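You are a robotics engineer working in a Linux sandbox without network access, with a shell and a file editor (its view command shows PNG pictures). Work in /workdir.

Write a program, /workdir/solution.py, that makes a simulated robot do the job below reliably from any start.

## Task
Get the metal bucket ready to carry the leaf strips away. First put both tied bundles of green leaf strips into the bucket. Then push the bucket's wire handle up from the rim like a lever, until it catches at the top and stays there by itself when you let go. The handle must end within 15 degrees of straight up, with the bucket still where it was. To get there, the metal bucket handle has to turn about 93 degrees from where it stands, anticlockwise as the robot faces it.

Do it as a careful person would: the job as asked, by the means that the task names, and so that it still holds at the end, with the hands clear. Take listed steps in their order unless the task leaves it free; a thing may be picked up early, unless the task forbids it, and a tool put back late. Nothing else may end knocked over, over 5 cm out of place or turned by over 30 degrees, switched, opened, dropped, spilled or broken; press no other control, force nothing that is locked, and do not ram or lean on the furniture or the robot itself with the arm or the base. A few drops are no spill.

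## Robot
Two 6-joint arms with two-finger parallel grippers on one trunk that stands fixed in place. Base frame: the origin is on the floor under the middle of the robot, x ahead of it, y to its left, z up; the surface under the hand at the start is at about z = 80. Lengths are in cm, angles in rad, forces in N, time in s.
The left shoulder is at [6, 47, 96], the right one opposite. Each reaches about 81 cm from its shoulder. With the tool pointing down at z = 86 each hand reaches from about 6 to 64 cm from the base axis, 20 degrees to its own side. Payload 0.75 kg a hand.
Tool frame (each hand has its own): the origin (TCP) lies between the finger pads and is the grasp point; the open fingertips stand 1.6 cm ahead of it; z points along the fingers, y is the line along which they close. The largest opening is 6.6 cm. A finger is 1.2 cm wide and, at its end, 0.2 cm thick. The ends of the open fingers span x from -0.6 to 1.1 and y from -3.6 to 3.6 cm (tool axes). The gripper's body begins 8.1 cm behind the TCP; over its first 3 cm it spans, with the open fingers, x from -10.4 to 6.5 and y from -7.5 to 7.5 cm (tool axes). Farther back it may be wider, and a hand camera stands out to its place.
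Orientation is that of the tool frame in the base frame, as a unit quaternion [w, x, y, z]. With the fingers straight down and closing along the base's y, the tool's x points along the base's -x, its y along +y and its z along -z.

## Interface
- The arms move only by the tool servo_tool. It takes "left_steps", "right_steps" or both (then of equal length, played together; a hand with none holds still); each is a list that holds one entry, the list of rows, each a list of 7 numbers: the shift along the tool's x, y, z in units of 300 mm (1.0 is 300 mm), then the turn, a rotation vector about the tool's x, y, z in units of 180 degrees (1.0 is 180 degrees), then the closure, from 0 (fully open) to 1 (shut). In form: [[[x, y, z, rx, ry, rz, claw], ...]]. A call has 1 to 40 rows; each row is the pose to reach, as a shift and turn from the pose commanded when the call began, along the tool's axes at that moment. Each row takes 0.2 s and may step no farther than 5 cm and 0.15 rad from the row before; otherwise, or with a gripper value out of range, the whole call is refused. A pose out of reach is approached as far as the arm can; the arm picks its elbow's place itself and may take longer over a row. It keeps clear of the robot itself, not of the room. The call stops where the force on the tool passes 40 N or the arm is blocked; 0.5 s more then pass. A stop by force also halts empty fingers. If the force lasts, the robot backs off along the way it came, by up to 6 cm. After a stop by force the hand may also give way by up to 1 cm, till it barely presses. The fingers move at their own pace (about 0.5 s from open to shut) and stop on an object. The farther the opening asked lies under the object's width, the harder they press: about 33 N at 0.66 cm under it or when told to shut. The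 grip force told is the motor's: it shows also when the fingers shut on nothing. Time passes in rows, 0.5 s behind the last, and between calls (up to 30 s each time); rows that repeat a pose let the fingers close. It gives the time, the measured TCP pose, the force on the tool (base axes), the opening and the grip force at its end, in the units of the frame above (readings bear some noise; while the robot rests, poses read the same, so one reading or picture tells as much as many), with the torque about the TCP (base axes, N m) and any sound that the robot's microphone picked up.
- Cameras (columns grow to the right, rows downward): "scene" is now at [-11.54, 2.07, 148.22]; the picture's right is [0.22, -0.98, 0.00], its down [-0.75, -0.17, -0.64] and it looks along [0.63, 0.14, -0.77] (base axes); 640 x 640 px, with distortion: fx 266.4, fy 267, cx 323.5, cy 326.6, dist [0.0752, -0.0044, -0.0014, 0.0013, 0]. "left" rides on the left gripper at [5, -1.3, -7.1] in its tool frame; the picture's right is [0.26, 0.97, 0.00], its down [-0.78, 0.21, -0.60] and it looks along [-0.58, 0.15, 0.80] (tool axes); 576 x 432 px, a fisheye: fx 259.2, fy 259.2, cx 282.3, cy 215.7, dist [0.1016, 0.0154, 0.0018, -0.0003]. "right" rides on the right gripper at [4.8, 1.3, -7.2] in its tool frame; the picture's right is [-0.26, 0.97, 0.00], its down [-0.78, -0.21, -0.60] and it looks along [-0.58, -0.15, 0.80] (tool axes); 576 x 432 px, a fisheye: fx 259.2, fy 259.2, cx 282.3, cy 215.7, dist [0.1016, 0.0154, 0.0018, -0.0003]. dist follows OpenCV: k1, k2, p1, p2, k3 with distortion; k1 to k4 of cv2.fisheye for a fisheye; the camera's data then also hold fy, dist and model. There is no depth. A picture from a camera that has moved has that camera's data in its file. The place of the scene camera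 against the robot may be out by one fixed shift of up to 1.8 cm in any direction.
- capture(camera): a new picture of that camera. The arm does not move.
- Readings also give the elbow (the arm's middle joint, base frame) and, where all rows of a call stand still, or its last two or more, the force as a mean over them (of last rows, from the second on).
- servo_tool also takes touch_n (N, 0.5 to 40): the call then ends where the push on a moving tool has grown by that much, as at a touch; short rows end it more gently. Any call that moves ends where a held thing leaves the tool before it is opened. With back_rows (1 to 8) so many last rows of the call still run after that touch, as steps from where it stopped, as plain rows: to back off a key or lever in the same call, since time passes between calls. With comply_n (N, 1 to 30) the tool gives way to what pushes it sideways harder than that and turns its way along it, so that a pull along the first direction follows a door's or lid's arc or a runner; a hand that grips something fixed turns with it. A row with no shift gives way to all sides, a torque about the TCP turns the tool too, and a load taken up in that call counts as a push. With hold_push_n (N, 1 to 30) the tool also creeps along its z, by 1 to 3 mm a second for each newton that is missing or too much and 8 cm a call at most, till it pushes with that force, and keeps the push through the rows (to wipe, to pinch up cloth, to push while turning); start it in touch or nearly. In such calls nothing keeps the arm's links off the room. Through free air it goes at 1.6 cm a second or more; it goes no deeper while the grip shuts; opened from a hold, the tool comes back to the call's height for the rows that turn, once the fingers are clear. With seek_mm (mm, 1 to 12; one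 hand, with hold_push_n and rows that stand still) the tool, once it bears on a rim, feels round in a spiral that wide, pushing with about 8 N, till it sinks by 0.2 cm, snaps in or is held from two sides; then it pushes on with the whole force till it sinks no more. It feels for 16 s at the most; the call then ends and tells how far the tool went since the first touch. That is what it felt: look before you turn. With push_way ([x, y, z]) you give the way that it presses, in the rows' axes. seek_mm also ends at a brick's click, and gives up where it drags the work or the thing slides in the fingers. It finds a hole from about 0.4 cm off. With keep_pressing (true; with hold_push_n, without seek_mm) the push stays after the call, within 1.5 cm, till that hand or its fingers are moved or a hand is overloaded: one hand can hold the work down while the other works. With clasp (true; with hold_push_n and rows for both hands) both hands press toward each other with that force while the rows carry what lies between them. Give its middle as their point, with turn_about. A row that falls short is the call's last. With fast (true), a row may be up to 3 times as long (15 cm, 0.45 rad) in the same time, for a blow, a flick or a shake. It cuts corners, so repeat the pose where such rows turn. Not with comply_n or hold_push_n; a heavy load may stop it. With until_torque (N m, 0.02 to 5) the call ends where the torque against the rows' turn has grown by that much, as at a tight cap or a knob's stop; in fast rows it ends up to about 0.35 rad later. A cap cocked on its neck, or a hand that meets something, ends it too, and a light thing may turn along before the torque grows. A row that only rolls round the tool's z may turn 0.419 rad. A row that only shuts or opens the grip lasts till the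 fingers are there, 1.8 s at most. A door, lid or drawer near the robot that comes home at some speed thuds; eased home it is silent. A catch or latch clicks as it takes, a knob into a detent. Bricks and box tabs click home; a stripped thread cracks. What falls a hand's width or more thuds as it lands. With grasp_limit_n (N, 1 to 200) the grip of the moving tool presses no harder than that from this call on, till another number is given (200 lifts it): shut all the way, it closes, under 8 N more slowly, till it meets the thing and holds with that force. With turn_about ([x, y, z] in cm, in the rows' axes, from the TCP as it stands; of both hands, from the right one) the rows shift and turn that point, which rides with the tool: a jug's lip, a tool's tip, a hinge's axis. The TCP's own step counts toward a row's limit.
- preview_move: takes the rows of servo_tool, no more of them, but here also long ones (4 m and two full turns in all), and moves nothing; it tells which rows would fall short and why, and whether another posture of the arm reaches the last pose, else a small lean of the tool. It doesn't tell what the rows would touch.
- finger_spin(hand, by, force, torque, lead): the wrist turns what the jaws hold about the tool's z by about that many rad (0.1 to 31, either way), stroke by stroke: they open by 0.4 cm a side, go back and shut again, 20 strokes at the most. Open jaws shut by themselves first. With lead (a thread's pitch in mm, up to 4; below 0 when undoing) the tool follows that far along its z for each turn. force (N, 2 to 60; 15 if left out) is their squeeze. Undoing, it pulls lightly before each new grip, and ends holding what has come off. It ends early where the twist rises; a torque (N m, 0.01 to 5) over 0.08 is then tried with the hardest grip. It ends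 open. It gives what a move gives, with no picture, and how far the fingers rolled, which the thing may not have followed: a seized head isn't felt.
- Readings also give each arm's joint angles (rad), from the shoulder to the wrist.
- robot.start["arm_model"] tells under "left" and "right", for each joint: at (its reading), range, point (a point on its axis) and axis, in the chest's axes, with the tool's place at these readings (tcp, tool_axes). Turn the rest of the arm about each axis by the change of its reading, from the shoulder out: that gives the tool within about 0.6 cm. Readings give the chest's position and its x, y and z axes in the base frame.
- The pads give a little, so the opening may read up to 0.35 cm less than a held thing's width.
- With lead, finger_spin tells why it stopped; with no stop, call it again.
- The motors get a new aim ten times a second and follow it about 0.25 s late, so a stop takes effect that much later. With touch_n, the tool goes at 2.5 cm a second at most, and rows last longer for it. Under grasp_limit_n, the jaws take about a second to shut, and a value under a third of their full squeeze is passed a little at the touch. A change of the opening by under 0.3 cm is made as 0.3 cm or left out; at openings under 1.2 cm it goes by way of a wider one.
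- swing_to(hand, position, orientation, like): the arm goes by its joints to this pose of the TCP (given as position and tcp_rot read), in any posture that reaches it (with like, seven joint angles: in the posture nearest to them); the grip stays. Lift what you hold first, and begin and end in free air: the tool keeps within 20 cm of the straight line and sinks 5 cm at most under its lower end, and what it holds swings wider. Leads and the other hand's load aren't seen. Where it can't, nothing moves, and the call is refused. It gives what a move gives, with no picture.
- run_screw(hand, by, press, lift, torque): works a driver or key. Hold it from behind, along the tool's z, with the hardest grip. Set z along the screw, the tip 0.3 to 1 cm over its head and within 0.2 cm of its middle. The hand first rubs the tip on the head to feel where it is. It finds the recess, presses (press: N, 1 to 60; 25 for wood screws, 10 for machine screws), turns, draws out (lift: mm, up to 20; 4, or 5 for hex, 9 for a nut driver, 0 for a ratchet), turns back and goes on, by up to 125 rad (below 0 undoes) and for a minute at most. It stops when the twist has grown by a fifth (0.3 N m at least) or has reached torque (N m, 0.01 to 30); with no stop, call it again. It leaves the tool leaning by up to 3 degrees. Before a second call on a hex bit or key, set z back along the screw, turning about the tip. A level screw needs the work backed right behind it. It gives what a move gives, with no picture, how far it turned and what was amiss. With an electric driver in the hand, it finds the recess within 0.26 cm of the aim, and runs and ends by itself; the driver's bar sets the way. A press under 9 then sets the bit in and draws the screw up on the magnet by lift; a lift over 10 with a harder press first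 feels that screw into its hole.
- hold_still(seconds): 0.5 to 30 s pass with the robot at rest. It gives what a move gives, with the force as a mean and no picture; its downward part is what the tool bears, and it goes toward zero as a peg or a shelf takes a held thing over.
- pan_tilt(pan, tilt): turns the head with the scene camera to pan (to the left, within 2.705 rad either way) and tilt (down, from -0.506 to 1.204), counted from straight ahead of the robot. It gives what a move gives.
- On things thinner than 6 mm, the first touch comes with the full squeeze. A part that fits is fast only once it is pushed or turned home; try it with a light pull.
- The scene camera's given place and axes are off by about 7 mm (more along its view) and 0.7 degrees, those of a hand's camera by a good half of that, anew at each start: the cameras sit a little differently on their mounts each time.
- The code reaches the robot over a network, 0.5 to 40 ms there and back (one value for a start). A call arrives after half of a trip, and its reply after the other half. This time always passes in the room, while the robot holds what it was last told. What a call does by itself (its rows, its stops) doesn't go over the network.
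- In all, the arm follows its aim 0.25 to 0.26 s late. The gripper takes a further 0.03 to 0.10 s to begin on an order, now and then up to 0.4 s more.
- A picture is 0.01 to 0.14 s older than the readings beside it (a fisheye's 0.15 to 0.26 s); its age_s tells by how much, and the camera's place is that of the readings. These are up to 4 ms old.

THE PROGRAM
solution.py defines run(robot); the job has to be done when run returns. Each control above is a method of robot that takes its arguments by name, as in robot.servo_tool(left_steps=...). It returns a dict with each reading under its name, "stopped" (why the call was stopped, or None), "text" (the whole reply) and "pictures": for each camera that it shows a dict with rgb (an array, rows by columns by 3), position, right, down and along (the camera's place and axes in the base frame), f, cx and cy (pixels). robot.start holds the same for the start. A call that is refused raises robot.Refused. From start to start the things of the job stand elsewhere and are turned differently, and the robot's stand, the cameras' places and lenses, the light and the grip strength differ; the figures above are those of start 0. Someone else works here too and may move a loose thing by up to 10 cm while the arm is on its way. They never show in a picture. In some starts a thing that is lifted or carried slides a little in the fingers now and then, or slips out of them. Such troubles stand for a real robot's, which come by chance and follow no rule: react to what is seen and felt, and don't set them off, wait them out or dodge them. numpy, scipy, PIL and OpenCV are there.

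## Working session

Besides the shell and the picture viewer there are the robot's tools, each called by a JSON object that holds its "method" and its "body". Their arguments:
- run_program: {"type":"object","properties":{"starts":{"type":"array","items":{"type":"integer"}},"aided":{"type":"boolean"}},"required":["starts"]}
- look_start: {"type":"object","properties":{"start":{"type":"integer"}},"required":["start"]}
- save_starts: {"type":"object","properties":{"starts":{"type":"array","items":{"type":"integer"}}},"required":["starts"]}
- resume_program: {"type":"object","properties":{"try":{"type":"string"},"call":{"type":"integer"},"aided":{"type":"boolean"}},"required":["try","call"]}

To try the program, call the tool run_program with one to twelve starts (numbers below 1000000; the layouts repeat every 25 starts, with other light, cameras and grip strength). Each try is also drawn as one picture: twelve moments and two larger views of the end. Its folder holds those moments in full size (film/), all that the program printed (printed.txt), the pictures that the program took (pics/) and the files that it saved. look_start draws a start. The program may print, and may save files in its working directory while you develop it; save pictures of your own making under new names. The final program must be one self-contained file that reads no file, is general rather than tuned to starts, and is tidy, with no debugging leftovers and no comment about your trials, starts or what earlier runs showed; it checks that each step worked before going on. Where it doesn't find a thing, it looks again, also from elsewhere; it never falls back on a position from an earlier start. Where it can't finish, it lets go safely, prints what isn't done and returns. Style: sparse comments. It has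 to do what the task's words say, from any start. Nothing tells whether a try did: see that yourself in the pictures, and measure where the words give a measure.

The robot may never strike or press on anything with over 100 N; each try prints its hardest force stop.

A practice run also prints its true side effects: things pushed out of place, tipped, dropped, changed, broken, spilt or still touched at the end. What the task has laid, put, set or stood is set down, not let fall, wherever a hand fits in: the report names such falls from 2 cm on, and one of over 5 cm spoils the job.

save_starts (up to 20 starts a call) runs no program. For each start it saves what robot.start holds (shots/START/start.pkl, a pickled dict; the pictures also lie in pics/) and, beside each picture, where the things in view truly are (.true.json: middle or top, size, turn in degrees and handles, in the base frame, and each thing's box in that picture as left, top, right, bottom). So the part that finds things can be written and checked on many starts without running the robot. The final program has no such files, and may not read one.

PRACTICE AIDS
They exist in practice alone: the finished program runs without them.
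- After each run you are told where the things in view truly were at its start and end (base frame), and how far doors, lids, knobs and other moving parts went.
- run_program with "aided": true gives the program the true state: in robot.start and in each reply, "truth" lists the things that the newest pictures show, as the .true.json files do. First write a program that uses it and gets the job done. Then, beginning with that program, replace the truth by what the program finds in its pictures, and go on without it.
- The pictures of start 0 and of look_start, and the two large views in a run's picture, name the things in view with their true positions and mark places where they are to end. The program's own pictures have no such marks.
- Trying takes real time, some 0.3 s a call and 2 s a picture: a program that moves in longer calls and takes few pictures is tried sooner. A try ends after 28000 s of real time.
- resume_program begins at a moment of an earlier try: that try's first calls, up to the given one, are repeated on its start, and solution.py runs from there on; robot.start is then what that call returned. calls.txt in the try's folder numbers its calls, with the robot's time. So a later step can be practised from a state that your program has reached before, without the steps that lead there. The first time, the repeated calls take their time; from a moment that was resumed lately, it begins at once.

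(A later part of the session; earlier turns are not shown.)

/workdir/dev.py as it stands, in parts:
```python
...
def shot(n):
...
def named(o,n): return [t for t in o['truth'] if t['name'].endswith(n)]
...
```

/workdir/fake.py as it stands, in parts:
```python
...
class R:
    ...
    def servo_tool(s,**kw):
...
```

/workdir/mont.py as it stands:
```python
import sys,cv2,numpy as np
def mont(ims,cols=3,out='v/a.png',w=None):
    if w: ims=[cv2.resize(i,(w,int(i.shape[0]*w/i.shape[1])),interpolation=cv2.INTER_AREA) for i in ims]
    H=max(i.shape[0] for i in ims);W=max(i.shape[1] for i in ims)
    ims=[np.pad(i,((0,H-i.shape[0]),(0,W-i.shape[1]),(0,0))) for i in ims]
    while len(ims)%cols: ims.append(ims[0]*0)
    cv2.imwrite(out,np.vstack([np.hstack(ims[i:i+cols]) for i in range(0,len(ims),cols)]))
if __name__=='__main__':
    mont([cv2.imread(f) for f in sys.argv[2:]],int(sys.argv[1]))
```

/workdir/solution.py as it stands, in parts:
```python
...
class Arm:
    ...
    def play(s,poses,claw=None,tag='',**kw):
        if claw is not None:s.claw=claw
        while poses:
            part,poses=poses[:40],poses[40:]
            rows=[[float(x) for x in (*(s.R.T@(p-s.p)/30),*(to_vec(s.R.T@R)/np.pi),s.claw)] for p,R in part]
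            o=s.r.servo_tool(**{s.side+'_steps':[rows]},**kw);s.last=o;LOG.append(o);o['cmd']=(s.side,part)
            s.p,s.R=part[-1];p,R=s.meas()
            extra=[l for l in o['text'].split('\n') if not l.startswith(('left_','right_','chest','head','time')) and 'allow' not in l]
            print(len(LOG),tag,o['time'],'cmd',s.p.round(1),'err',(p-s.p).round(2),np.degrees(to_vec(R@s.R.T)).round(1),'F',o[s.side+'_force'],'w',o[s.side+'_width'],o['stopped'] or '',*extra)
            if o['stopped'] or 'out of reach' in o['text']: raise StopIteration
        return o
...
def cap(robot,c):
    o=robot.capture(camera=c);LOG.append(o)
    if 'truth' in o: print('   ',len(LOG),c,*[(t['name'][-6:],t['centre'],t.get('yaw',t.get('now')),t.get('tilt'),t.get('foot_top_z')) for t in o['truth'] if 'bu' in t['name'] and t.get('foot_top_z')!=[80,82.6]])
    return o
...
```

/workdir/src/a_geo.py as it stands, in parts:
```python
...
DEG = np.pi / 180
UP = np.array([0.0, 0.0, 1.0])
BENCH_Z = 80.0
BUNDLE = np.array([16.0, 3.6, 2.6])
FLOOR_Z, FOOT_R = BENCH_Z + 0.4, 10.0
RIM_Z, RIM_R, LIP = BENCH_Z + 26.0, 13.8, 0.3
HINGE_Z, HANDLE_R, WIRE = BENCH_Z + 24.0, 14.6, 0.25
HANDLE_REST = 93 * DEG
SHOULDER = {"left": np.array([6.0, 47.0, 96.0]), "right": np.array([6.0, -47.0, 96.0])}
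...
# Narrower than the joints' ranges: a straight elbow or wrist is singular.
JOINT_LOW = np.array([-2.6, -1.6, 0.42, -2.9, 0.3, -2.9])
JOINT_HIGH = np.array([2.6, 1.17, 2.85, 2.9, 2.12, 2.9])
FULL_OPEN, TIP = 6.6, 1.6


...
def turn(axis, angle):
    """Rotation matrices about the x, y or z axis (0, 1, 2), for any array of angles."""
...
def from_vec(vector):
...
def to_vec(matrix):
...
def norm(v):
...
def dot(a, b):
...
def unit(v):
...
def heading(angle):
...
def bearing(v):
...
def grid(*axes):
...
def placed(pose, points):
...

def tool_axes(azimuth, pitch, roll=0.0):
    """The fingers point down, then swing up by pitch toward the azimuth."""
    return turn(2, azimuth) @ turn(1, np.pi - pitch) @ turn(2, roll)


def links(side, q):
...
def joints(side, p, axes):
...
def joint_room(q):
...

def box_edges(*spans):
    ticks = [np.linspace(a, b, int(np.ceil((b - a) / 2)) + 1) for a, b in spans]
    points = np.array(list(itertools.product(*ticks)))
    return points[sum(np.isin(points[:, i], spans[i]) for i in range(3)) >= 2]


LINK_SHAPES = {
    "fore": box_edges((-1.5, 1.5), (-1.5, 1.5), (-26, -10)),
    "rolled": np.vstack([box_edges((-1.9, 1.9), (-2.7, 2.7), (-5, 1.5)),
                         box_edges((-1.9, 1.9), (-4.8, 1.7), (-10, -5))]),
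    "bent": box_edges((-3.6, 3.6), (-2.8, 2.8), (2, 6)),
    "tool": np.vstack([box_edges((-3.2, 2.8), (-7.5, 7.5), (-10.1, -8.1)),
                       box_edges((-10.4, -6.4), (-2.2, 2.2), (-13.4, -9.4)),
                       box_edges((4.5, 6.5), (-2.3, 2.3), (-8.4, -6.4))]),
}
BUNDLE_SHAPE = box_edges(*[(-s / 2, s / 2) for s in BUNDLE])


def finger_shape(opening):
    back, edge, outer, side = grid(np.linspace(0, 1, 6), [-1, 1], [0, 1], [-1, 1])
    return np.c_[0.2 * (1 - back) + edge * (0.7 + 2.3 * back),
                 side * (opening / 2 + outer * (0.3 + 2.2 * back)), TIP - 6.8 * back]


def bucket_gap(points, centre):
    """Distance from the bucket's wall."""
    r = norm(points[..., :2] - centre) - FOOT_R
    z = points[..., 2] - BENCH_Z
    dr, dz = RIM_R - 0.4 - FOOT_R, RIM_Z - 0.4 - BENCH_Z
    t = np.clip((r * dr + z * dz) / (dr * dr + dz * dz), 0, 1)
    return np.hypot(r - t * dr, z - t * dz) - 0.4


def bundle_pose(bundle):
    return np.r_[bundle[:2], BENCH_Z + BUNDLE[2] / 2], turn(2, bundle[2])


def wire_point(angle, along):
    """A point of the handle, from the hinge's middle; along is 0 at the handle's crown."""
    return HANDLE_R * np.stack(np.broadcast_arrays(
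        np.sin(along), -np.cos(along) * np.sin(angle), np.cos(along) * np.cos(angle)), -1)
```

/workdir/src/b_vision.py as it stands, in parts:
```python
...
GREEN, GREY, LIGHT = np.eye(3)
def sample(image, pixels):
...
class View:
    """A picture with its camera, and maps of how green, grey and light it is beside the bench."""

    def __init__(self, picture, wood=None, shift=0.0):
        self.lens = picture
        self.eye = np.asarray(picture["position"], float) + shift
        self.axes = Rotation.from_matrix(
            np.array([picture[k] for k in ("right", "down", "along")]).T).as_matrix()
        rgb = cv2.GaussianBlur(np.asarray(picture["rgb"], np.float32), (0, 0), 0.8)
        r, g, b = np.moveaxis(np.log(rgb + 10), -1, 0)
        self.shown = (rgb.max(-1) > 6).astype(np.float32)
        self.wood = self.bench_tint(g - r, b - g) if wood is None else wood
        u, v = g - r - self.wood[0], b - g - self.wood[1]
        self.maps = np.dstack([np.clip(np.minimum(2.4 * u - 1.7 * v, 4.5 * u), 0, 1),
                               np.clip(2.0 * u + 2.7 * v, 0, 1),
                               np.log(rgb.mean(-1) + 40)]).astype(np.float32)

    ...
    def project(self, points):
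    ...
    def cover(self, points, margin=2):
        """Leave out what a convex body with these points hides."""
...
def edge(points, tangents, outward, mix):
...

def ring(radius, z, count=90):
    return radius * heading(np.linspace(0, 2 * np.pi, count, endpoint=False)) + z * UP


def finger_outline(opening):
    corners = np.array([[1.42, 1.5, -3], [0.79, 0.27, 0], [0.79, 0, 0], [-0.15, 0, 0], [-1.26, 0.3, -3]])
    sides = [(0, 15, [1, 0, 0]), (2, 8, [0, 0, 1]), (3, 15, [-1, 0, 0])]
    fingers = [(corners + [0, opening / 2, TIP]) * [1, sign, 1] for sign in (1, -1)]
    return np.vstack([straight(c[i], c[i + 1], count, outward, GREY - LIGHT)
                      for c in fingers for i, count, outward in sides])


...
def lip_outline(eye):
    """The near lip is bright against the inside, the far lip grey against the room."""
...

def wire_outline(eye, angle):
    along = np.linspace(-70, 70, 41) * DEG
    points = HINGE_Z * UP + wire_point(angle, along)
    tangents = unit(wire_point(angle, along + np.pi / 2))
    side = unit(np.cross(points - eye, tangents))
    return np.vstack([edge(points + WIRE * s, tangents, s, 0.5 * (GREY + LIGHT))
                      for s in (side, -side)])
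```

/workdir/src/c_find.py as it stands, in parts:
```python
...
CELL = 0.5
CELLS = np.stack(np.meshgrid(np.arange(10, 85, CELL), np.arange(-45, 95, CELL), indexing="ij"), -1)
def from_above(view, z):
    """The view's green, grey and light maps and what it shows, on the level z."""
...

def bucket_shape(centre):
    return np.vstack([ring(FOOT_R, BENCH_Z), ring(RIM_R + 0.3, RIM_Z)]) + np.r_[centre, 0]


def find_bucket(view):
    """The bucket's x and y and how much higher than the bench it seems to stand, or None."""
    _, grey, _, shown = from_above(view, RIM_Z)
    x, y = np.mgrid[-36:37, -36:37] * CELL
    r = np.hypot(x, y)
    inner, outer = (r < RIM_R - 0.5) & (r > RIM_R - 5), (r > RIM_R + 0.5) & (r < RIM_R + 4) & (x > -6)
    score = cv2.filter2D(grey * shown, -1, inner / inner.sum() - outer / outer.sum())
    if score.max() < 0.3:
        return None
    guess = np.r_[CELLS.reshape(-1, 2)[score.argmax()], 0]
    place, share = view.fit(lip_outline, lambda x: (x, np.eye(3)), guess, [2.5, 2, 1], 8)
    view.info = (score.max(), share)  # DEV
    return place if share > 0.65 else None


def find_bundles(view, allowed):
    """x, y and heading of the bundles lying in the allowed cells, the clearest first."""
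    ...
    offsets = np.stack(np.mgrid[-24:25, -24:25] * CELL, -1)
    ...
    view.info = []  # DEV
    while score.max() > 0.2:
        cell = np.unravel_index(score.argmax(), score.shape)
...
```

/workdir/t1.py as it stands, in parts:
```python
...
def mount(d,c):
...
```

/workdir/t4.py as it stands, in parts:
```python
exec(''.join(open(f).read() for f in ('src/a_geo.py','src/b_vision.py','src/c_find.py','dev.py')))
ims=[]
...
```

```bash
cd /workdir && python - <<'E'
s=open('src/a_geo.py').read()
a=s.index('def box_edges')
s=s[:a]+'''def box_edges(*spans):
    ticks = [np.linspace(a, b, int(np.ceil((b - a) / 2.5)) + 1) for a, b in spans]
    points = np.array(list(itertools.product(*ticks)))
    return points[sum(np.isin(points[:, i], spans[i]) for i in range(3)) >= 2]


LINK_SHAPES = {
    "fore": box_edges((-1.5, 1.5), (-1.5, 1.5), (-25, -10)),
    "rolled": np.vstack([box_edges((-1.9, 1.9), (-2.7, 2.7), (-5, 1.5)),
                         box_edges((-1.9, 1.9), (-4.8, 1.7), (-10, -5))]),
    "bent": box_edges((-3.6, 3.6), (-2.8, 2.8), (2, 6)),
    "tool": np.vstack([box_edges((-3.2, 2.8), (-7.5, 7.5), (-10.1, -8.1)),
                       box_edges((-10.4, -6.4), (-2.2, 2.2), (-13.4, -9.4)),
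                       box_edges((4.5, 6.5), (-2.3, 2.3), (-8.4, -6.4))]),
}
BUNDLE_SHAPE = box_edges(*[(-s / 2, s / 2) for s in BUNDLE])
NOTHING = np.zeros((0, 3))


def finger_shape(opening):
    back, rim, outer, side = grid(np.linspace(0, 1, 4), [-1, 1], [0, 1], [-1, 1])
    return np.c_[0.25 - 0.4 * back + rim * (0.7 + 2.2 * back),
                 side * (opening / 2 + outer * (0.3 + 2.8 * back)), TIP - 6.8 * back]


def ring(radius, z, count=90):
    return radius * heading(np.linspace(0, 2 * np.pi, count, endpoint=False)) + z * UP


def handle_arc(along):
    """Points of the upright handle, from the hinge's middle; along is 0 at its crown."""
    return HANDLE_R * turn(1, along)[..., 2]


def lying_pose(bundle):
    """The pose of a bundle on the bench, from its x, y and heading."""
    return bundle * [1, 1, 0] + (BENCH_Z + BUNDLE[2] / 2) * UP, turn(2, bundle[..., 2])


def held_pose(hold):
    """A bundle's pose in the tool. A hold is the TCP's x and z in the bundle and the tool's tilt."""
    axes = turn(1, np.pi - hold[..., 2])
    return -hold[..., :1] * axes[..., 0] - hold[..., 1:2] * axes[..., 2], axes


def grasp_pose(bundle, hold, lean=0.0):
    middle, axes = lying_pose(bundle)
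    offset, in_tool = held_pose(hold)
    tool = axes @ turn(0, lean) @ np.swapaxes(in_tool, -1, -2)
    return middle - dot(tool, offset[..., None, :]), tool
'''
s=s.replace('''def tool_axes(''','''def joined(outer, inner):
    return outer[0] + dot(outer[1], inner[0][..., None, :]), outer[1] @ inner[1]


def tool_axes(''')
s=s.replace("-2.9, 0.3, -2.9]","-2.9, 0.3, -2.95]").replace("2.12, 2.9]","2.12, 2.95]")
s=s.replace("FULL_OPEN, TIP = 6.6, 1.6","FULL_OPEN, TIP = 6.6, 1.6\nDECK_X, DECK_Z, MOUNT_R, MOUNT_Z = 18.0, 84.0, 8.0, 102.0")
open('src/a_geo.py','w').write(s)

s=open('src/b_vision.py').read()
a=s.index('def ring(');b=s.index('def finger_outline')
s=s[:a]+s[b:]
a=s.index('def wire_outline')
s=s[:a]+'''def wire_outline(eye, angle):
    along, axes = np.linspace(-70, 70, 41) * DEG, turn(0, angle)
    points = placed((HINGE_Z * UP, axes), handle_arc(along))
    tangents = unit(handle_arc(along + np.pi / 2)) @ axes.T
    side = unit(np.cross(points - eye, tangents))
    return np.vstack([edge(points + WIRE * s, tangents, s, 0.5 * (GREY + LIGHT))
                      for s in (side, -side)])
'''
s=s.replace('''    def __init__(self, picture, wood=None, shift=0.0):
        self.lens = picture
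        self.eye = np.asarray(picture["position"], float) + shift''','''    def __init__(self, picture, wood=None):
        self.lens = picture
        self.eye = np.array(picture["position"], float)''')
open('src/b_vision.py','w').write(s)

s=open('src/c_find.py').read()
a=s.index('def bucket_shape');b=s.index('def find_bucket')
s=s[:a]+s[b:]
s=s.replace('while score.max() > 0.2:','while score.max() > 0.53:')
s+='''

def find_clutter(view, centre, bundles):
    """For each cell, how far it lies outside what else stands on the bench."""
    green, grey, _, shown = from_above(view, BENCH_Z)
    taken = ((green + grey) * shown > 0.55) & (CELLS[..., 0] > centre[0] - FOOT_R)
    for bundle in bundles:
        local = abs((CELLS - bundle[:2]) @ turn(2, bundle[2])[:2, :2])
        taken &= (local > BUNDLE[:2] / 2 + 3).any(-1)
    taken = ndimage.binary_opening(taken, iterations=3)
    taken = ndimage.binary_fill_holes(ndimage.binary_closing(taken, iterations=6))
    taken[-1] = True
    outside, inside = (ndimage.distance_transform_edt(m) for m in (~taken, taken))
    return (CELL * (outside - inside)).astype(np.float32)


def find_handle(view, centre):
    """The handle's angle from upright, toward the right; its wire shows as a light, grey line."""
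    def lines(angles, yaws, along):
        pose = centre + HINGE_Z * UP, turn(2, yaws) @ turn(0, angles)
        pixels, ahead = (view.project(placed(pose, handle_arc(along + d))) for d in (0, 0.01))
        side = 3 * unit(ahead - pixels)[..., ::-1] * [-1, 1]
        left, middle, right = (sample(view.maps, pixels + k * side) @ (0.5 * GREY + LIGHT)
                               for k in (-1, 0, 1))
        return (middle - np.maximum(left, right)).clip(0, 0.3).mean(-1)

    angles, yaws = grid(np.arange(-65, 65.1, 0.5) * DEG, np.arange(-20, 20.1, 1) * DEG)
    raised = lines(angles, yaws, np.linspace(-70, 40, 45) * DEG)
    view.info = [raised.max(), angles[raised.argmax()] / DEG, yaws[raised.argmax()] / DEG]  # DEV
    if raised.max() > 0.1:
        return angles[raised.argmax()]
    sides, angles = grid([1, -1], HANDLE_REST + np.arange(-3, 5, 0.5) * DEG)
    lying = lines(sides * angles, 0.0, np.linspace(-80, -10, 30) * DEG)
    view.info += [lying[sides > 0].max(), lying[sides < 0].max()]  # DEV
    return sides[lying.argmax()] * HANDLE_REST if lying.max() > 0.08 else None
'''
open('src/c_find.py','w').write(s)
E
cat > src/d_arm.py <<'E'


# ---------------------------------------------------------------- the room and the arms

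class Trouble(Exception):
    pass


def crowding(gap):
    return np.exp(2 - gap) + 1e3 * (gap < 0.5)


class Room:
    """What the scene camera shows of the bench."""

    def __init__(self, robot):
        self.robot = robot
        self.wood = View(robot.start["pictures"]["scene"]).wood
        self.centre = self.clutter = None
        self.bundles, self.handle = [], HANDLE_REST

    def look(self):
        """A new picture, set level with the bench by the bucket that it shows."""
        for head in (None, None, (0.0, 0.8), (0.4, 0.8), (-0.4, 0.8)):
            if head:
                self.robot.pan_tilt(pan=head[0], tilt=head[1])
            view = View(self.robot.capture(camera="scene")["pictures"]["scene"], self.wood)
            place = find_bucket(view)
            if place is not None:
                self.centre = place * [1, 1, 0]
                view.eye -= place[2] * UP
                note("scene", place, view.info)  # DEV
                return view
        raise Trouble("the bucket is not in sight")

    def survey(self):
        view = self.look()
        self.bundles = self.bundles_in(view)
        self.clutter = find_clutter(view, self.centre, self.bundles)

    def bundles_in(self, view, allowed=True):
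        if (self.centre + RIM_Z * UP - view.eye) @ view.axes[:, 2] > RIM_R:
            view.cover(self.centre + np.vstack([ring(FOOT_R, BENCH_Z), ring(RIM_R, RIM_Z)]))
        return find_bundles(view, allowed & (norm(CELLS - SHOULDER["left"][:2]) < 68))

    def bucket_gap(self, points):
        r = norm((points - self.centre)[..., :2]) - FOOT_R
        z = points[..., 2] - BENCH_Z
        dr, dz = RIM_R - 0.4 - FOOT_R, RIM_Z - 0.4 - BENCH_Z
        t = np.clip((r * dr + z * dz) / (dr * dr + dz * dz), 0, 1)
        return np.hypot(r - t * dr, z - t * dz).min(-1) - 0.4

    def gap(self, points):
        """How near these points come to anything but the bare bench."""
        x, z = points[..., 0], points[..., 2]
        cells = (points[..., :2].clip(CELLS[0, 0], CELLS[-1, -1]) - CELLS[0, 0]) / CELL
        away = sample(self.clutter, cells[..., ::-1])
        local = (points - self.centre - HINGE_Z * UP) @ turn(0, self.handle)
        # A tray's lip overhangs its foot, and its plants stand farther in.
        blocks = [(away - 2, z - BENCH_Z - 5.5), (away + 2, z - BENCH_Z - 13),
                  (x - DECK_X, z - DECK_Z),
                  (abs(norm(local[..., ::2]) - HANDLE_R), abs(local[..., 1]), -local[..., 2])]
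        blocks += [(norm(points[..., :2] - s[:2]) - MOUNT_R, z - MOUNT_Z) for s in SHOULDER.values()]
        for middle, axes in map(lying_pose, self.bundles):
            blocks.append(np.moveaxis(abs((points - middle) @ axes) - BUNDLE / 2, -1, 0))
        gaps = [np.sqrt(sum(d.clip(0) ** 2 for d in block).min(-1)) for block in blocks]
        return np.min(gaps + [self.bucket_gap(points)], 0)


class Arm:
    """One arm. Its hand truly lies offset and skew from where it is read; pictures tell how."""

    def __init__(self, robot, room, side):
        self.robot, self.room, self.side = robot, room, side
        self.reading = robot.start
        self.aim = self.read_pose()
        self.home = self.posture()
        self.claw = 0.0
        self.offset, self.skew, self.mount = np.zeros(3), np.eye(3), np.zeros(3)
        self.way = np.zeros(6, int)
        self.lead = np.array([[0, -1.4, 0, 0, 0, 0], [0, 0.2, 0.4, 0, 0, 0]]) * DEG
        self.wood = View(robot.start["pictures"][side]).wood
        self.find_fingers(View(robot.start["pictures"][side]))

    def read_pose(self):
        quaternion = np.roll(self.reading[self.side + "_tcp_rot"], -1)
        return np.array(self.reading[self.side + "_position"]), Rotation.from_quat(quaternion).as_matrix()

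    def pose(self):
        p, axes = self.read_pose()
        return p + self.offset, axes @ self.skew

    def posture(self):
        return joints(self.side, *self.read_pose())

    def solve(self, p, axes):
        return joints(self.side, p - self.offset, axes @ self.skew.T)

    def pose_at(self, q):
        p, axes = links(self.side, q)["tool"]
        return p + self.offset, axes @ self.skew

    def opening(self):
        return self.reading[self.side + "_width"]

    def holds(self):
        return self.claw == 1 and 1.5 < self.opening() < 4.8

    def body(self, q):
        frames = links(self.side, joints(self.side, self.pose_at(q)[0] - self.offset, self.pose_at(q)[1]))
        return self.offset + np.concatenate([placed(frames[k], s) for k, s in LINK_SHAPES.items()], -2)

    def whole(self, q, load=NOTHING, opening=FULL_OPEN):
        front = placed(self.pose_at(q), np.vstack([finger_shape(opening), load]))
        return np.concatenate([self.body(q), front], -2)

    def clearance(self, q, load=NOTHING):
        points = self.whole(q, load)
        gap = np.minimum(self.room.gap(points), points[..., 2].min(-1) - BENCH_Z)
        return np.where(joint_room(q) > -0.05, gap, 0)

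    def find_fingers(self, view):
        """Learn from the fingers' outline how the camera sits on its mount."""
        p, axes = self.read_pose()
        outline = finger_outline(self.opening())
        shift, share = view.fit(lambda eye: outline, lambda x: (p - x @ axes.T, axes),
                                np.zeros(3), 0.45, 10)
        note(self.side, "mount", shift, share)  # DEV
        if share > 0.6:
            self.mount = shift

    def look(self):
        view = View(self.robot.capture(camera=self.side)["pictures"][self.side], self.wood)
        p, axes = self.read_pose()
        view.eye, view.axes = joined(self.pose(), ((view.eye - p) @ axes + self.mount, axes.T @ view.axes))
        fingers = placed(self.pose(), finger_shape(self.opening()))
        view.cover(fingers[0::2])
        view.cover(fingers[1::2])
        return view

    def align(self, outline_from):
        """Correct the hand's pose by where its camera sees the bucket."""
        view, tcp = self.look(), self.pose()[0]

        def pose_of(x):
            back = from_vec(-x[..., 3:])
            return tcp + dot(back, (self.room.centre - tcp - x[..., :3])[..., None, :]), back

        x, share = view.fit(outline_from, pose_of, np.zeros(6), [1.3, 1.3, 0.8] + [2.5 * DEG] * 3, 24)
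        note(self.side, "align", x[:3], x[3:] / DEG, share, view=view)  # DEV
        if share < 0.5:
            return False
        axes = self.read_pose()[1]
        self.offset = self.offset + x[:3]
        self.skew = axes.T @ from_vec(x[3:]) @ axes @ self.skew
        return True

    def play(self, positions, axes, **options):
        for first in range(0, len(positions), 40):
            p, m = positions[first:first + 40], axes[first:first + 40]
            rows = np.c_[(p - self.aim[0]) @ self.aim[1] / 30, to_vec(self.aim[1].T @ m) / np.pi,
                         np.full(len(p), self.claw)]
            self.reading = self.robot.servo_tool(**{self.side + "_steps": [rows.tolist()]}, **options)
            if self.reading["stopped"] or "out of reach" in self.reading["text"]:
                self.aim = self.read_pose()
                raise Trouble(self.reading["stopped"] or "a pose was out of reach")
            self.aim = p[-1], m[-1]

    def grip(self, claw):
        self.claw = claw
        self.play(np.array([self.aim[0]] * 2), np.array([self.aim[1]] * 2), grasp_limit_n=GRIP_FORCE)

    def follow(self, postures, pace=2.4, learn=True):
        """Go through these postures, leading each joint by what it has been trailing that way."""
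        path = np.vstack([self.posture(), postures])
        fine = np.vstack([path[:1]] + [np.linspace(a, b, 21)[1:] for a, b in zip(path, path[1:])])
        p, axes = links(self.side, fine)["tool"]
        turns = norm(to_vec(np.swapaxes(axes[:-1], 1, 2) @ axes[1:]))
        efforts = [norm(np.diff(p, axis=0)) / pace, turns / 0.1, abs(np.diff(fine, axis=0)).max(1) / 0.15]
        done = np.r_[0, np.cumsum(np.max(efforts, 0) + 1e-9)]
        speeds = np.r_[0.5, np.ones(int(done[-1])), 0.6, 0.3]
        times = np.cumsum(speeds) / speeds.sum() * done[-1]
        rows = np.stack([np.interp(times, done, joint) for joint in fine.T], -1)
        aim = joints(self.side, *self.aim)
        aims = []
        for before, row in zip(np.vstack([path[0], rows]), rows):
            self.way = np.where(abs(row - before) > 5e-4, row > before, self.way)
            goal = row + self.lead[self.way, range(6)]
            p, axes = links(self.side, np.array([aim, goal]))["tool"]
            parts = int(max(norm(p[1] - p[0]) / 4.5, norm(to_vec(axes[0].T @ axes[1])) / 0.135)) + 1
            aims.extend(np.linspace(aim, goal, parts + 1)[1:])
            aim = goal
        self.play(*links(self.side, np.array(aims))["tool"])
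        trace(self, path[-1])  # DEV
        if learn:
            self.lead[self.way, range(6)] += 0.8 * (path[-1] - self.posture()).clip(-DEG, DEG)
            self.lead = self.lead.clip(-3.5 * DEG, 3.5 * DEG)

    def slide(self, p, axes, pace=2.4, within=None):
        """Go straight to a pose, then close in on it till the readings are within that much."""
        start, shares = self.pose(), np.linspace(0, 1, 6)[1:, None]
        self.follow(self.solve(start[0] + shares * (p - start[0]),
                               from_vec(shares * to_vec(axes @ start[1].T)) @ start[1]), pace)
        for _ in range(3 if within else 0):
            if (abs(self.pose()[0] - p) < within).all():
                break
            self.follow(self.solve(p, axes))

    def travel(self, goal, load=NOTHING):
        """Go to a posture, by way of another where the direct way is tight."""
        start = self.posture()
        rng = np.random.default_rng(0)
        for count, spread in ((1, 0.0), (120, 0.25), (400, 0.5)):
            vias = (start + goal) / 2 + spread * (rng.normal(size=(count, 6))
                                                  + rng.normal(size=(count, 6)) * (goal - start))
            paths = np.concatenate([np.linspace(start, vias, 14), np.linspace(vias, goal, 14)])
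            gaps = np.array([self.clearance(q, load) for q in paths])
            moved = [norm(self.pose_at(paths)[0] - self.pose_at(q)[0]) for q in (start, goal)]
            needed = np.minimum(gaps[0] + 0.15 * moved[0], gaps[-1] + 0.15 * moved[1]).clip(0, 4.5) - 0.5
            lack = (needed - gaps).clip(0).max(0)
            best = (norm(vias - start) + norm(vias - goal) + 5 * lack).argmin()
            if lack[best] < 0.2:
                break
        note(self.side, "travel", count, "lack", lack[best], "gap", gaps[:, best].min())  # DEV
        if lack[best] > 2 or gaps[-1, 0] < 0.3:
            raise Trouble("there is no clear way for the arm")
        self.follow([vias[best], goal])
E
cat > src/e_task.py <<'E'


# ---------------------------------------------------------------- the bundles

def load_of(hold):
    return placed(held_pose(hold), BUNDLE_SHAPE)


class Loader:
    """Puts the bundles into the bucket.

    The hand does not fit down to the bucket's floor, so it holds a bundle aslant by one end
    and sets the other end down.
    """

    def __init__(self, arm):
        self.arm, self.room = arm, arm.room
        self.laid, self.hold = 0, None
        self.sighted = self.end_holds = self.hold_costs = self.gap_needed = None

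    def outward(self):
        return bearing(self.room.centre - self.arm.offset - SHOULDER[self.arm.side])

    def hover(self, out, height, pitch, roll):
        """Go over the bucket, as near to this pose as the arm can."""
        arm, azimuth = self.arm, self.outward()
        back, rise, swing = grid(range(0, 14, 2), [-2, 0, 2, 4], np.arange(0, 35, 5) * DEG)
        p = self.room.centre + np.outer(out - back, heading(azimuth)) + np.outer(RIM_Z + height + rise, UP)
        q = arm.solve(p, tool_axes(azimuth, pitch + swing, roll))
        cost = crowding(arm.clearance(q) - 3) + 0.1 * (back + abs(rise)) + 2 * swing
        arm.travel(q[(cost + 1e3 * (joint_room(q) < 0.08)).argmin()])

    def sight_bucket(self):
        """Set the hand right against the bucket, and work out which holds fit into it."""
        for out, height in ((-7, 11), (-12, 12), (-3, 14)):
            self.hover(out, height, 20 * DEG, 0.0)
            if self.arm.align(lip_outline):
                break
        else:
            raise Trouble("the hand camera does not find the bucket's rim")
        holds = np.stack(grid(END_GRASP, GRASP_RISE, np.arange(20, 41, 5) * DEG), -1)
        _, gaps, costs = zip(*[self.way_in(hold, 0.0) for hold in holds])
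        fit = np.array(gaps) > min(3.0, max(gaps) - 0.3)
        self.end_holds, self.hold_costs = holds[fit], np.array(costs)[fit] - min(costs)
        self.gap_needed = min(2.0, 0.6 * max(gaps))
        self.sighted = self.room.centre
        note("holds", gaps, costs)  # DEV

    def way_in(self, hold, lane):
        """Postures that take the held bundle's foot down to the floor, their least gap and cost."""
        arm, azimuth, load = self.arm, self.outward(), load_of(hold)
        out, pitch = grid(np.r_[-18:-4:2, -4:7], np.arange(0, 80, 5) * DEG)
        axes = tool_axes(azimuth, pitch)
        drop = (axes[:, 2] @ load.T).min(1)
        level = (self.room.centre + np.outer(out, heading(azimuth))
                 + lane * heading(azimuth + np.pi / 2) - np.outer(drop, UP))
        changes = 0.02 * ((out[:, None] - out) ** 2 + ((pitch[:, None] - pitch) / (5 * DEG)) ** 2)
        total, layers = np.zeros(len(out)), []
        for foot in np.linspace(RIM_Z + 5, FLOOR_Z, 16):
            q = arm.solve(level + foot * UP, axes)
            gap, usable = np.zeros(len(q)), joint_room(q) > 0
            gap[usable] = self.room.bucket_gap(arm.whole(q[usable], load, RELEASE_OPENING))
            options = total[:, None] + changes
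            total = options.min(0) + crowding(gap) + 0.5 * (0.25 - joint_room(q)).clip(0)
            layers.append((q, gap, options.argmin(0)))
        total -= 0.06 * drop
        state, path, gaps = total.argmin(), [], []
        for q, gap, previous in layers[::-1]:
            path.append(q[state])
            gaps.append(gap[state])
            state = previous[state]
        self.info = (out[total.argmin()], pitch[total.argmin()] / DEG)  # DEV
        return np.array(path[::-1]), min(gaps), total.min()

    def grasp_costs(self, bundles, holds, leans):
        p, axes = grasp_pose(bundles, holds, leans)
        q = np.array([self.arm.solve(p + rise * UP, axes) for rise in (0, HOVER / 2, HOVER)])
        room = joint_room(q).min(0)
        gap, usable = np.zeros(len(p)), room > 0.02
        if usable.any():
            body = self.arm.body(q[:, usable])
            fingers = placed(self.arm.pose_at(q[:, usable]), finger_shape(FULL_OPEN))
            gap[usable] = np.min([self.room.gap(body), self.room.gap(fingers) + 1,
                                  body[..., 2].min(-1) - BENCH_Z + 0.5], (0, 1))
        return 2 * crowding(gap) + 2 * (0.15 - room).clip(0) + 8 * np.square(leans)

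    def best_grasp(self, bundle):
        """The cost, the bundle headed toward the hand, the hold and the hand's sideways lean."""
        others = np.stack(grid([0, 3, END_GRASP], GRASP_RISE, np.arange(-30, 31, 15) * DEG), -1)
        holds = np.vstack([self.end_holds, others])
        extra = np.r_[self.hold_costs, 2.5 + 0.05 * others[:, 0] + abs(others[:, 2] - 15 * DEG)]
        end, which, lean = grid([0, np.pi], range(len(holds)), np.arange(-20, 21, 5) * DEG)
        headed = bundle + np.outer(end, UP)
        cost = self.grasp_costs(headed, holds[which], lean) + extra[which]
        best = cost.argmin()
        return cost[best], headed[best], holds[which[best]], lean[best]

    def measure(self, view, bundle, spread):
        """The bundle's place from close by, or None if it does not lie about there."""
        tcp = self.arm.pose()[0]

        def pose_of(x):
            middle, axes = lying_pose(x[..., :3])
            return joined((tcp + x[..., 5:] * UP, from_vec(x[..., 3:] * [1, 1, 0])), (middle - tcp, axes))

        x, share = view.fit(bundle_outline, pose_of, np.r_[bundle, 0, 0, 0],
                            [spread, spread, 5 * DEG, DEG, DEG, 0.3], 20)
        note("measure", x[:2], x[2:5] / DEG, x[5], share, view=view)  # DEV
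        return x[:3] if share > 0.5 else None

    def pick(self, bundle):
        arm, room = self.arm, self.room
        others = [b for b in room.bundles if b is not bundle]
        for _ in range(4):
            room.bundles = others
            cost, bundle, hold, lean = self.best_grasp(bundle)
            note("grasp", cost, bundle[:2], bundle[2] / DEG, hold[0], hold[2] / DEG, lean / DEG)  # DEV
            if cost > 20:
                raise Trouble("a bundle lies where the hand cannot take it")
            room.bundles = others + [bundle]
            p, axes = grasp_pose(bundle, hold, lean)
            arm.claw = 0.0
            arm.travel(arm.solve(p + HOVER * UP, axes))
            seen = self.measure(arm.look(), bundle, 1.2)
            if seen is not None and (abs(seen - bundle) < [2, 2, 10 * DEG]).all():
                if self.close_on(seen, hold, lean):
                    room.bundles = others
                    return
            near = norm(CELLS - bundle[:2]) < 14
            for other in others:
                near &= norm(CELLS - other[:2]) > 3.5
            found = room.bundles_in(arm.look(), near)
            if not found:
                break
            bundle = found[0]
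        raise Trouble("a bundle was not where it had been")

    def close_on(self, bundle, hold, lean):
        """Go down, grip if the bundle is still between the fingers, and come up again."""
        arm = self.arm
        p, axes = grasp_pose(bundle, hold, lean)
        try:
            for rise, slack in ((3.5, 1.5), (0.0, 1.0)):
                arm.slide(p + rise * UP, axes, pace=1.5, within=0.3 + 0.1 * rise)
                seen = self.measure(arm.look(), bundle, 0.6)
                if seen is None or norm(grasp_pose(seen, hold, lean)[0] - p) > slack:
                    return False
                bundle = seen
                p, axes = grasp_pose(bundle, hold, lean)
            middle, frame = lying_pose(bundle)
            self.hold = np.r_[((arm.pose()[0] - middle) @ frame)[::2], hold[2]]
            arm.grip(1.0)
            if not arm.holds():
                arm.grip(0.0)
        finally:
            arm.slide(arm.pose()[0] * [1, 1, 0] + (p[2] + HOVER) * UP, axes, pace=1.5)
        return arm.holds()

    def check_hold(self):
        """See how the bundle sits in the fingers; tell how far its foot has shifted."""
        if not self.arm.holds():
            raise Trouble("a bundle slipped out of the fingers")
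        view, tool, before = self.arm.look(), self.arm.pose(), self.hold
        hold, share = view.fit(bundle_outline, lambda x: joined(tool, held_pose(x)),
                               before, [0.8, 0.3, 5 * DEG], 20)
        note("hold", before / [1, 1, DEG], hold / [1, 1, DEG], share, self.arm.opening(), view=view)  # DEV
        if share > 0.5:
            self.hold = hold
        return norm(load_of(self.hold) - load_of(before)).max()

    def set_down(self):
        """Lay the held bundle on a free part of the bench, where it can be taken by its end."""
        arm = self.arm
        x, y, yaw = grid([-4, -1, 2], range(24, 57, 4), np.arange(0, 360, 20) * DEG)
        spots = self.room.centre + np.c_[x, y, yaw]
        hold = self.end_holds[self.hold_costs.argmin()]
        turned = arm.solve(*grasp_pose(spots, self.hold)) - arm.posture()
        cost = (self.grasp_costs(spots, self.hold, 0.0) + 2 * self.grasp_costs(spots, hold, 0.0)
                + crowding(self.room.gap(placed(lying_pose(spots), BUNDLE_SHAPE)) - 2) + 0.3 * norm(turned))
        p, axes = grasp_pose(spots[cost.argmin()], self.hold)
        note("set down", cost.min(), spots[cost.argmin()] / [1, 1, DEG])  # DEV
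        arm.travel(arm.solve(p + HOVER * UP, axes), load_of(self.hold))
        try:
            arm.slide(p + UP, axes, pace=1.5)
            self.touch_down(p - 0.6 * UP, axes)
            arm.grip(0.0)
        finally:
            arm.slide(p + HOVER * UP, axes)

    def touch_down(self, lowest, axes):
        """Sink in small steps till the bundle bears the hand up, or the hand is at its lowest."""
        arm = self.arm
        z = arm.pose()[0][2]
        while arm.pose()[0][2] > lowest[2] and arm.pose()[0][2] - z < 1.2:
            z -= 0.6
            arm.follow(arm.solve(np.r_[lowest[:2], z], axes), learn=False)

    def deliver(self):
        arm = self.arm
        self.check_hold()
        for _ in range(3):
            for lane in np.array([2.2, 1.1, 0.0]) * (-1) ** self.laid:
                path, gap, _ = self.way_in(self.hold, lane)
                if gap > 2.8:
                    break
            note("way in", lane, gap, self.info)  # DEV
            if gap < self.gap_needed:
                return self.set_down()
            arm.travel(path[0], load_of(self.hold))
            if self.check_hold() < 1.5:
                break
        p, axes = arm.pose_at(path[-1])
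        try:
            for part in (path[1:5], path[5:8], path[8:11], path[11:14]):
                arm.follow(part, pace=1.6)
                if self.check_hold() > 4:
                    raise Trouble("a bundle shifted in the fingers")
            floor = p + (FLOOR_Z - placed((p, axes), load_of(self.hold))[:, 2].min()) * UP
            self.touch_down(floor - 1.2 * UP, axes)
            note("touch", arm.pose()[0] - floor, view=arm.look())  # DEV
            arm.grip(1 - RELEASE_OPENING / FULL_OPEN)
            note("released", view=arm.look())  # DEV
            self.laid += 1
        finally:
            heights = arm.pose_at(path)[0][:, 2]
            above = np.flatnonzero(heights > arm.pose()[0][2])
            arm.follow(path[max(above, default=0)::-1], pace=2.0)

    def count_inside(self):
        """Look down into the bucket. Bundles laid one on the other show as one."""
        self.arm.claw = 0.0
        self.hover(0, 8, 35 * DEG, 160 * DEG)
        view = self.arm.look()
        green, _, _, shown = from_above(view, FLOOR_Z + BUNDLE[2])
        inside = norm(CELLS - self.room.centre[:2]) < FOOT_R + 2
        share = (green * shown > 0.4)[inside].sum() * CELL ** 2 / BUNDLE[:2].prod()
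        note("inside", share, shown[inside].mean(), view=view)  # DEV
        return max(self.laid, 1 + (share > 1.45)) if share > 0.4 else 0

    def search(self):
        """Look over the bench with the hand's camera."""
        arm, room = self.arm, self.room
        for x, y in ((-10, 45), (-8, 26), (8, 24)):
            p = room.centre + [x, y, RIM_Z + 6]
            arm.travel(arm.solve(p, tool_axes(0.0, 10 * DEG)))
            room.bundles = room.bundles_in(arm.look())
            if room.bundles:
                return
        raise Trouble("a bundle cannot be found")

    def step(self):
        """Take the job one bundle further; tell whether both are in the bucket."""
        arm, room = self.arm, self.room
        if not arm.holds():
            if self.sighted is not None:
                arm.claw = 0.0
                arm.travel(arm.home)
            room.survey()
            note("bundles", *[b / [1, 1, DEG] for b in room.bundles])  # DEV
            if self.sighted is None or norm(room.centre - self.sighted) > 1:
                self.sight_bucket()
            if self.laid >= 2 or not room.bundles:
                self.laid = self.count_inside()
                if self.laid >= 2:
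                    return True
            if not room.bundles:
                self.search()
            self.pick(max(room.bundles, key=lambda b: norm(b[:2] - room.centre[:2])))
        self.deliver()
        return False


# ---------------------------------------------------------------- the handle

def push_handle(arm, bite, goal):
    """Bring the shut fingertips under the handle's crown and push it round to the goal angle."""
    room, start = arm.room, abs(arm.room.handle)
    out = np.array([0.0, -np.sign(room.handle), 0.0])

    def tip_at(r, z, pitch=68 * DEG):
        axes = tool_axes(bearing(-out), pitch, np.pi)
        return room.centre + r * out + z * UP - axes @ [FINGER_TOP, 0, TIP], axes

    def under(angle, depth):
        pitch = np.interp(angle, [0, 70 * DEG], [48 * DEG, 68 * DEG])
        p, axes = tip_at(HANDLE_R * np.sin(angle), HINGE_Z + HANDLE_R * np.cos(angle), pitch)
        return p - axes @ [WIRE + FINGER_SLOPE * depth, 0, -depth], axes

    def outline(eye):
        return np.vstack([lip_outline(eye), wire_outline(eye, room.handle)])

    arm.claw = 1.0
    for r, z in ((RIM_R + 6, RIM_Z + 4), (RIM_R + 8, RIM_Z + 8)):
        arm.travel(arm.solve(*tip_at(r, z)))
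        if arm.align(outline):
            break
    else:
        raise Trouble("the hand camera does not find the bucket's rim")
    try:
        if start > 80 * DEG:
            # The wire stands out from the rim by less than a centimetre.
            r, low = RIM_R - bite, HINGE_Z - 3.5
            arm.slide(*tip_at(HANDLE_R + 2.5, low))
            for z in (low, HINGE_Z - 1.5, RIM_Z - 1.8, RIM_Z + 0.5):
                arm.slide(*tip_at(r, z), pace=0.8, within=[1.0, 0.12, 0.4])
                note("tip", z, view=arm.look())  # DEV
            arm.slide(*tip_at(r - 0.5, RIM_Z + 1.6), pace=0.6, within=[1.0, 0.3, 0.3])
            note("tip", view=arm.look())  # DEV
            start = 62 * DEG
        else:
            start += 10 * DEG
            p, axes = under(start, 2.0)
            arm.travel(arm.solve(p - 5 * axes[:, 2], axes))
            arm.slide(p, axes, pace=1.0)
        angles = np.linspace(start, goal + 8 * DEG, 8)
        arm.follow([arm.solve(*under(a, 2.0)) for a in angles], pace=0.8)
        note("arc", view=arm.look())  # DEV
        arm.slide(*under(goal, 2.0), pace=0.4, within=[1.0, 0.3, 0.3])
        note("top", view=arm.look())  # DEV
    finally:
        p, axes = arm.pose()
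        arm.slide(p + 2 * out - 2 * axes[:, 2], axes, pace=1.0)
        arm.slide(p + 4 * out - 8 * axes[:, 2], axes)
    room.handle = 0.0


def raise_handle(room, arms):
    for attempt in range(6):
        for arm in arms.values():
            if norm(arm.posture() - arm.home) > 0.2:
                arm.travel(arm.home)
        view = room.look()
        angle = find_handle(view, room.centre)
        note("handle", view.info)  # DEV
        if angle is None:
            room.robot.pan_tilt(pan=0.2 * (-1) ** attempt, tilt=0.7)
        elif abs(angle) < 8 * DEG:
            return True
        elif attempt < 5:
            room.handle = angle
            try:
                push_handle(arms["right" if angle > 0 else "left"], min(0.25 * attempt, 0.6), 0.0)
            except Trouble as trouble:
                print("Trying again:", trouble)
    return angle is not None and abs(angle) < 15 * DEG


def run(robot):
    room = Room(robot)
    arms = {side: Arm(robot, room, side) for side in SHOULDER}
    loader = Loader(arms["left"])
    for _ in range(10):
        try:
            if loader.step():
                break
        except Trouble as trouble:
            print("Trying again:", trouble)
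    else:
        print("Not done")
        return
    print(raise_handle(room, arms))
E
python - <<'E'
s=open('/workdir/src/a_geo.py').read()
s=s.replace("FULL_OPEN, TIP = 6.6, 1.6\n","FULL_OPEN, TIP, FINGER_TOP, FINGER_SLOPE = 6.6, 1.6, 0.85, 0.21\n")
s=s.replace("102.0\n","102.0\n\nGRIP_FORCE, RELEASE_OPENING = 18, 5.4\nEND_GRASP, GRASP_RISE, HOVER = 6.0, 0.85, 7.0\n",1)
open('/workdir/src/a_geo.py','w').write(s)
E
cat > src/z_dev.py <<'E'


import pickle
LOG, LINES = [], []
np.set_printoptions(precision=2, suppress=True, linewidth=200)
def fmt(a):
    return a if isinstance(a, str) else str(np.round(np.array(a, float), 2).tolist()).replace(' ', '')
def truth():
    T = next((o['truth'] for o in LOG[::-1] if 'truth' in o), [])
    return ' '.join('%s%s' % ({'bundle': 'b', 'bucket': 'K', 'handle': 'H'}[t['name'][-6:]], fmt(t['now'] if 'now' in t else t['centre'] + [t['yaw'], t['tilt'], t['foot_top_z'][0]])) for t in T if t['name'][-6:] in ('bundle', 'bucket', 'handle'))
def note(*a, view=None):
    LINES.append('%d ' % (len(LOG) - 1) + ' '.join(map(fmt, a)) + ('  T: ' + truth() if view is not None else ''))
    if view is not None and LOG: LOG[-1]['view'] = (a[0] if a[0] not in SHOULDER else a[1], view.eye, view.axes, view.wood, getattr(view, 'debug', None), view.shown > .5)
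def trace(arm, q):
    LINES.append('  . %d t%s %s goal %s err %s q %s lead %s F %s' % (len(LOG) - 1, arm.reading.get('time'), arm.side[0], fmt(arm.pose_at(q)[0].round(1)), fmt(arm.pose()[0] - arm.pose_at(q)[0]), fmt(((arm.posture() - q) / DEG).round(1)), fmt((arm.lead[:, 1] / DEG).round(1)), fmt(arm.reading[arm.side + '_force'])))
class Spy:
    def __init__(s, r): s.r = r; s.start = r.start; s.Refused = r.Refused; LOG.append(dict(r.start))
    def __getattr__(s, n):
        def f(**k):
            o = getattr(s.r, n)(**k); LOG.append(dict(o))
            if n == 'servo_tool':
                extra = [l for l in o['text'].split('\n') if l and not l.startswith(('left_', 'right_', 'chest', 'head', 'time')) and 'allow' not in l]
                if extra: note('!!', *extra)
            return o
        return f
_run = run
def run(robot):
    global print
    import builtins
    print = lambda *a: (builtins.print(*a), note('PRINT', *map(str, a)))
    try: _run(Spy(robot))
    finally:
        open('trace.txt', 'w').write('\n'.join(LINES) + '\n'); pickle.dump(LOG, open('log.pkl', 'wb'))
E
cat > build.sh <<'E'
#!/bin/bash
cd /workdir
if [ "$1" = final ]; then cat src/a_geo.py src/b_vision.py src/c_find.py src/d_arm.py src/e_task.py | grep -v '# DEV$' > solution.py
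else cat src/a_geo.py src/b_vision.py src/c_find.py src/d_arm.py src/e_task.py src/z_dev.py > solution.py; fi
python -m py_compile solution.py; wc -l solution.py
E
chmod +x build.sh; ./build.sh
cat > t5.py <<'E'
exec(open('solution.py').read()+open('dev.py').read())
class Fake:
    def __init__(s,n): s.start=shot(n)
    def capture(s,camera): return s.start
for n in map(int,sys.argv[1:]) if len(sys.argv)>1 else range(25):
    r=Fake(n);room=Room(r);room.survey();arm=Arm(r,room,'left');arm.offset=room.centre-np.r_[named(r.start,'bucket')[0]['centre'][:2],0]
    L=Loader(arm);L.hover=lambda *a:0;arm.align=lambda o:True;t=time.time();L.sight_bucket();t1=time.time()-t
    s=f'{n:2d} D{norm(room.centre-arm.offset-[6,47,0]):.0f} {LINES[-1][9:]}'
    B=sorted(room.bundles,key=lambda b:-norm(b[:2]-room.centre[:2]))
    for i,b in enumerate(B):
        room.bundles=B[i+1:];t=time.time();c,b,h,l=L.best_grasp(b);s+=f' | {c:.1f} a{h[0]} t{h[2]/DEG:.0f} l{l/DEG:.0f}'
        if i==0: _,g,_=L.way_in(h,2.2);s+=f' g{g:.1f} {fmt(L.info)}'
    print(s,f'{t1:.1f} {time.time()-t:.1f}')
E
python t5.py
```

```text
1050 solution.py
 0 D57 [3.32,3.81,4.08,4.13,4.17] [1.49,1.39,1.35,1.35,1.35] | 0.1 a6.0 t30 l0 g2.2 [4.0,25.0] | 0.6 a6.0 t20 l0 0.5 0.1
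 1 D57 [3.32,3.81,4.08,4.13,4.17] [1.49,1.39,1.35,1.35,1.35] | 1.0 a6.0 t20 l10 g2.0 [5.0,35.0] | 3.4 a3.0 t15 l0 0.6 0.1
 2 D57 [3.32,3.81,4.08,4.13,4.17] [1.49,1.39,1.35,1.35,1.35] | 0.6 a6.0 t20 l0 g2.0 [5.0,35.0] | 1.5 a6.0 t20 l10 0.5 0.1
 3 D57 [3.32,3.81,4.08,4.13,4.17] [1.49,1.39,1.35,1.35,1.35] | 0.1 a6.0 t30 l0 g2.2 [4.0,25.0] | 3.8 a6.0 t20 l-20 0.5 0.1
 4 D64 [2.18,2.68,3.01,3.13,3.32] [2.55,2.15,2.01,1.98,1.98] | 0.2 a6.0 t30 l5 g2.1 [5.0,35.0] | 0.1 a6.0 t30 l0 0.5 0.1
 5 D59 [3.01,3.5,3.95,4.13,4.17] [1.6,1.47,1.39,1.37,1.37] | 0.4 a6.0 t25 l5 g2.1 [4.0,25.0] | 0.3 a6.0 t35 l5 0.5 0.1
 6 D60 [2.89,3.37,3.95,4.11,4.17] [1.66,1.51,1.41,1.4,1.4] | 0.9 a6.0 t25 l-5 g2.1 [4.0,25.0] | 0.1 a6.0 t30 l0 0.6 0.1
 7 D53 [3.85,4.01,4.08,4.13,4.17] [1.35,1.32,1.31,1.3,1.3] | 0.0 a6.0 t25 l0 g2.1 [4.0,25.0] | 0.1 a6.0 t20 l5 0.6 0.1
 8 D60 [2.89,3.37,3.95,4.11,4.17] [1.66,1.51,1.41,1.4,1.4] | 0.1 a6.0 t30 l0 g2.2 [4.0,25.0] | 0.4 a6.0 t35 l5 0.5 0.1
 9 D60 [2.89,3.37,3.95,4.11,4.17] [1.66,1.51,1.41,1.4,1.4] | 0.2 a6.0 t25 l0 g2.1 [4.0,25.0] | 1.0 a6.0 t25 l15 0.5 0.1
10 D60 [2.89,3.37,3.95,4.11,4.17] [1.66,1.51,1.41,1.4,1.4] | 0.1 a6.0 t30 l0 g2.2 [4.0,25.0] | 0.6 a6.0 t30 l5 0.5 0.1
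11 D59 [3.01,3.5,3.95,4.13,4.17] [1.6,1.47,1.39,1.37,1.37] | 0.1 a6.0 t30 l0 g2.2 [4.0,25.0] | 0.2 a6.0 t25 l0 0.5 0.1
12 D63 [2.27,2.73,3.15,3.48,3.7] [2.26,1.95,1.79,1.72,1.69] | 0.9 a6.0 t30 l-15 g2.1 [5.0,35.0] | 0.3 a6.0 t30 l0 0.5 0.1
13 D60 [2.89,3.37,3.95,4.11,4.17] [1.66,1.51,1.41,1.4,1.4] | 0.1 a6.0 t30 l0 g2.2 [4.0,25.0] | 1.6 a6.0 t25 l0 0.5 0.1
14 D69 [2.03,1.89,0.94,1.18,1.34] [7.25,7.5,7.25,6.64,6.44] | 1.2 a6.0 t20 l0 g2.0 [-18.0,40.0] | 1.0 a6.0 t20 l5 0.4 0.1
15 D60 [2.89,3.37,3.95,4.11,4.17] [1.66,1.51,1.41,1.4,1.4] | 1.0 a6.0 t25 l-5 g2.1 [4.0,25.0] | 2.0 a6.0 t30 l20 0.5 0.1
16 D53 [3.85,4.01,4.08,4.13,4.17] [1.35,1.32,1.31,1.3,1.3] | 0.3 a6.0 t20 l-5 g2.0 [5.0,35.0] | 1.9 a6.0 t20 l15 0.6 0.1
17 D53 [3.85,4.01,4.08,4.13,4.17] [1.35,1.32,1.31,1.3,1.3] | 0.0 a6.0 t25 l0 g2.1 [4.0,25.0] | 3.0 a0.0 t15 l-10 0.7 0.1
18 D60 [2.89,3.37,3.95,4.11,4.17] [1.66,1.51,1.41,1.4,1.4] | 0.1 a6.0 t30 l0 g2.2 [4.0,25.0] | 0.5 a6.0 t35 l-5 0.5 0.1
19 D53 [3.85,4.01,4.08,4.13,4.17] [1.35,1.32,1.31,1.3,1.3] | 0.0 a6.0 t25 l0 g2.1 [4.0,25.0] | 0.1 a6.0 t20 l0 0.6 0.1
20 D60 [2.89,3.37,3.95,4.11,4.17] [1.66,1.51,1.41,1.4,1.4] | 0.2 a6.0 t25 l0 g2.1 [4.0,25.0] | 1.6 a6.0 t25 l0 0.5 0.1
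21 D60 [2.89,3.37,3.95,4.11,4.17] [1.66,1.51,1.41,1.4,1.4] | 0.1 a6.0 t30 l0 g2.2 [4.0,25.0] | 0.9 a6.0 t30 l10 0.6 0.1
22 D57 [3.32,3.81,4.08,4.13,4.17] [1.49,1.39,1.35,1.35,1.35] | 0.1 a6.0 t30 l0 g2.2 [4.0,25.0] | 2.8 a6.0 t25 l-15 0.6 0.1
23 D57 [3.32,3.81,4.08,4.13,4.17] [1.49,1.39,1.35,1.35,1.35] | 0.1 a6.0 t30 l0 g2.2 [4.0,25.0] | 0.8 a6.0 t20 l5 0.5 0.1
24 D59 [3.01,3.5,3.95,4.13,4.17] [1.6,1.47,1.39,1.37,1.37] | 0.1 a6.0 t30 l0 g2.2 [4.0,25.0] | 0.4 a6.0 t20 l-5 0.5 0.1
```

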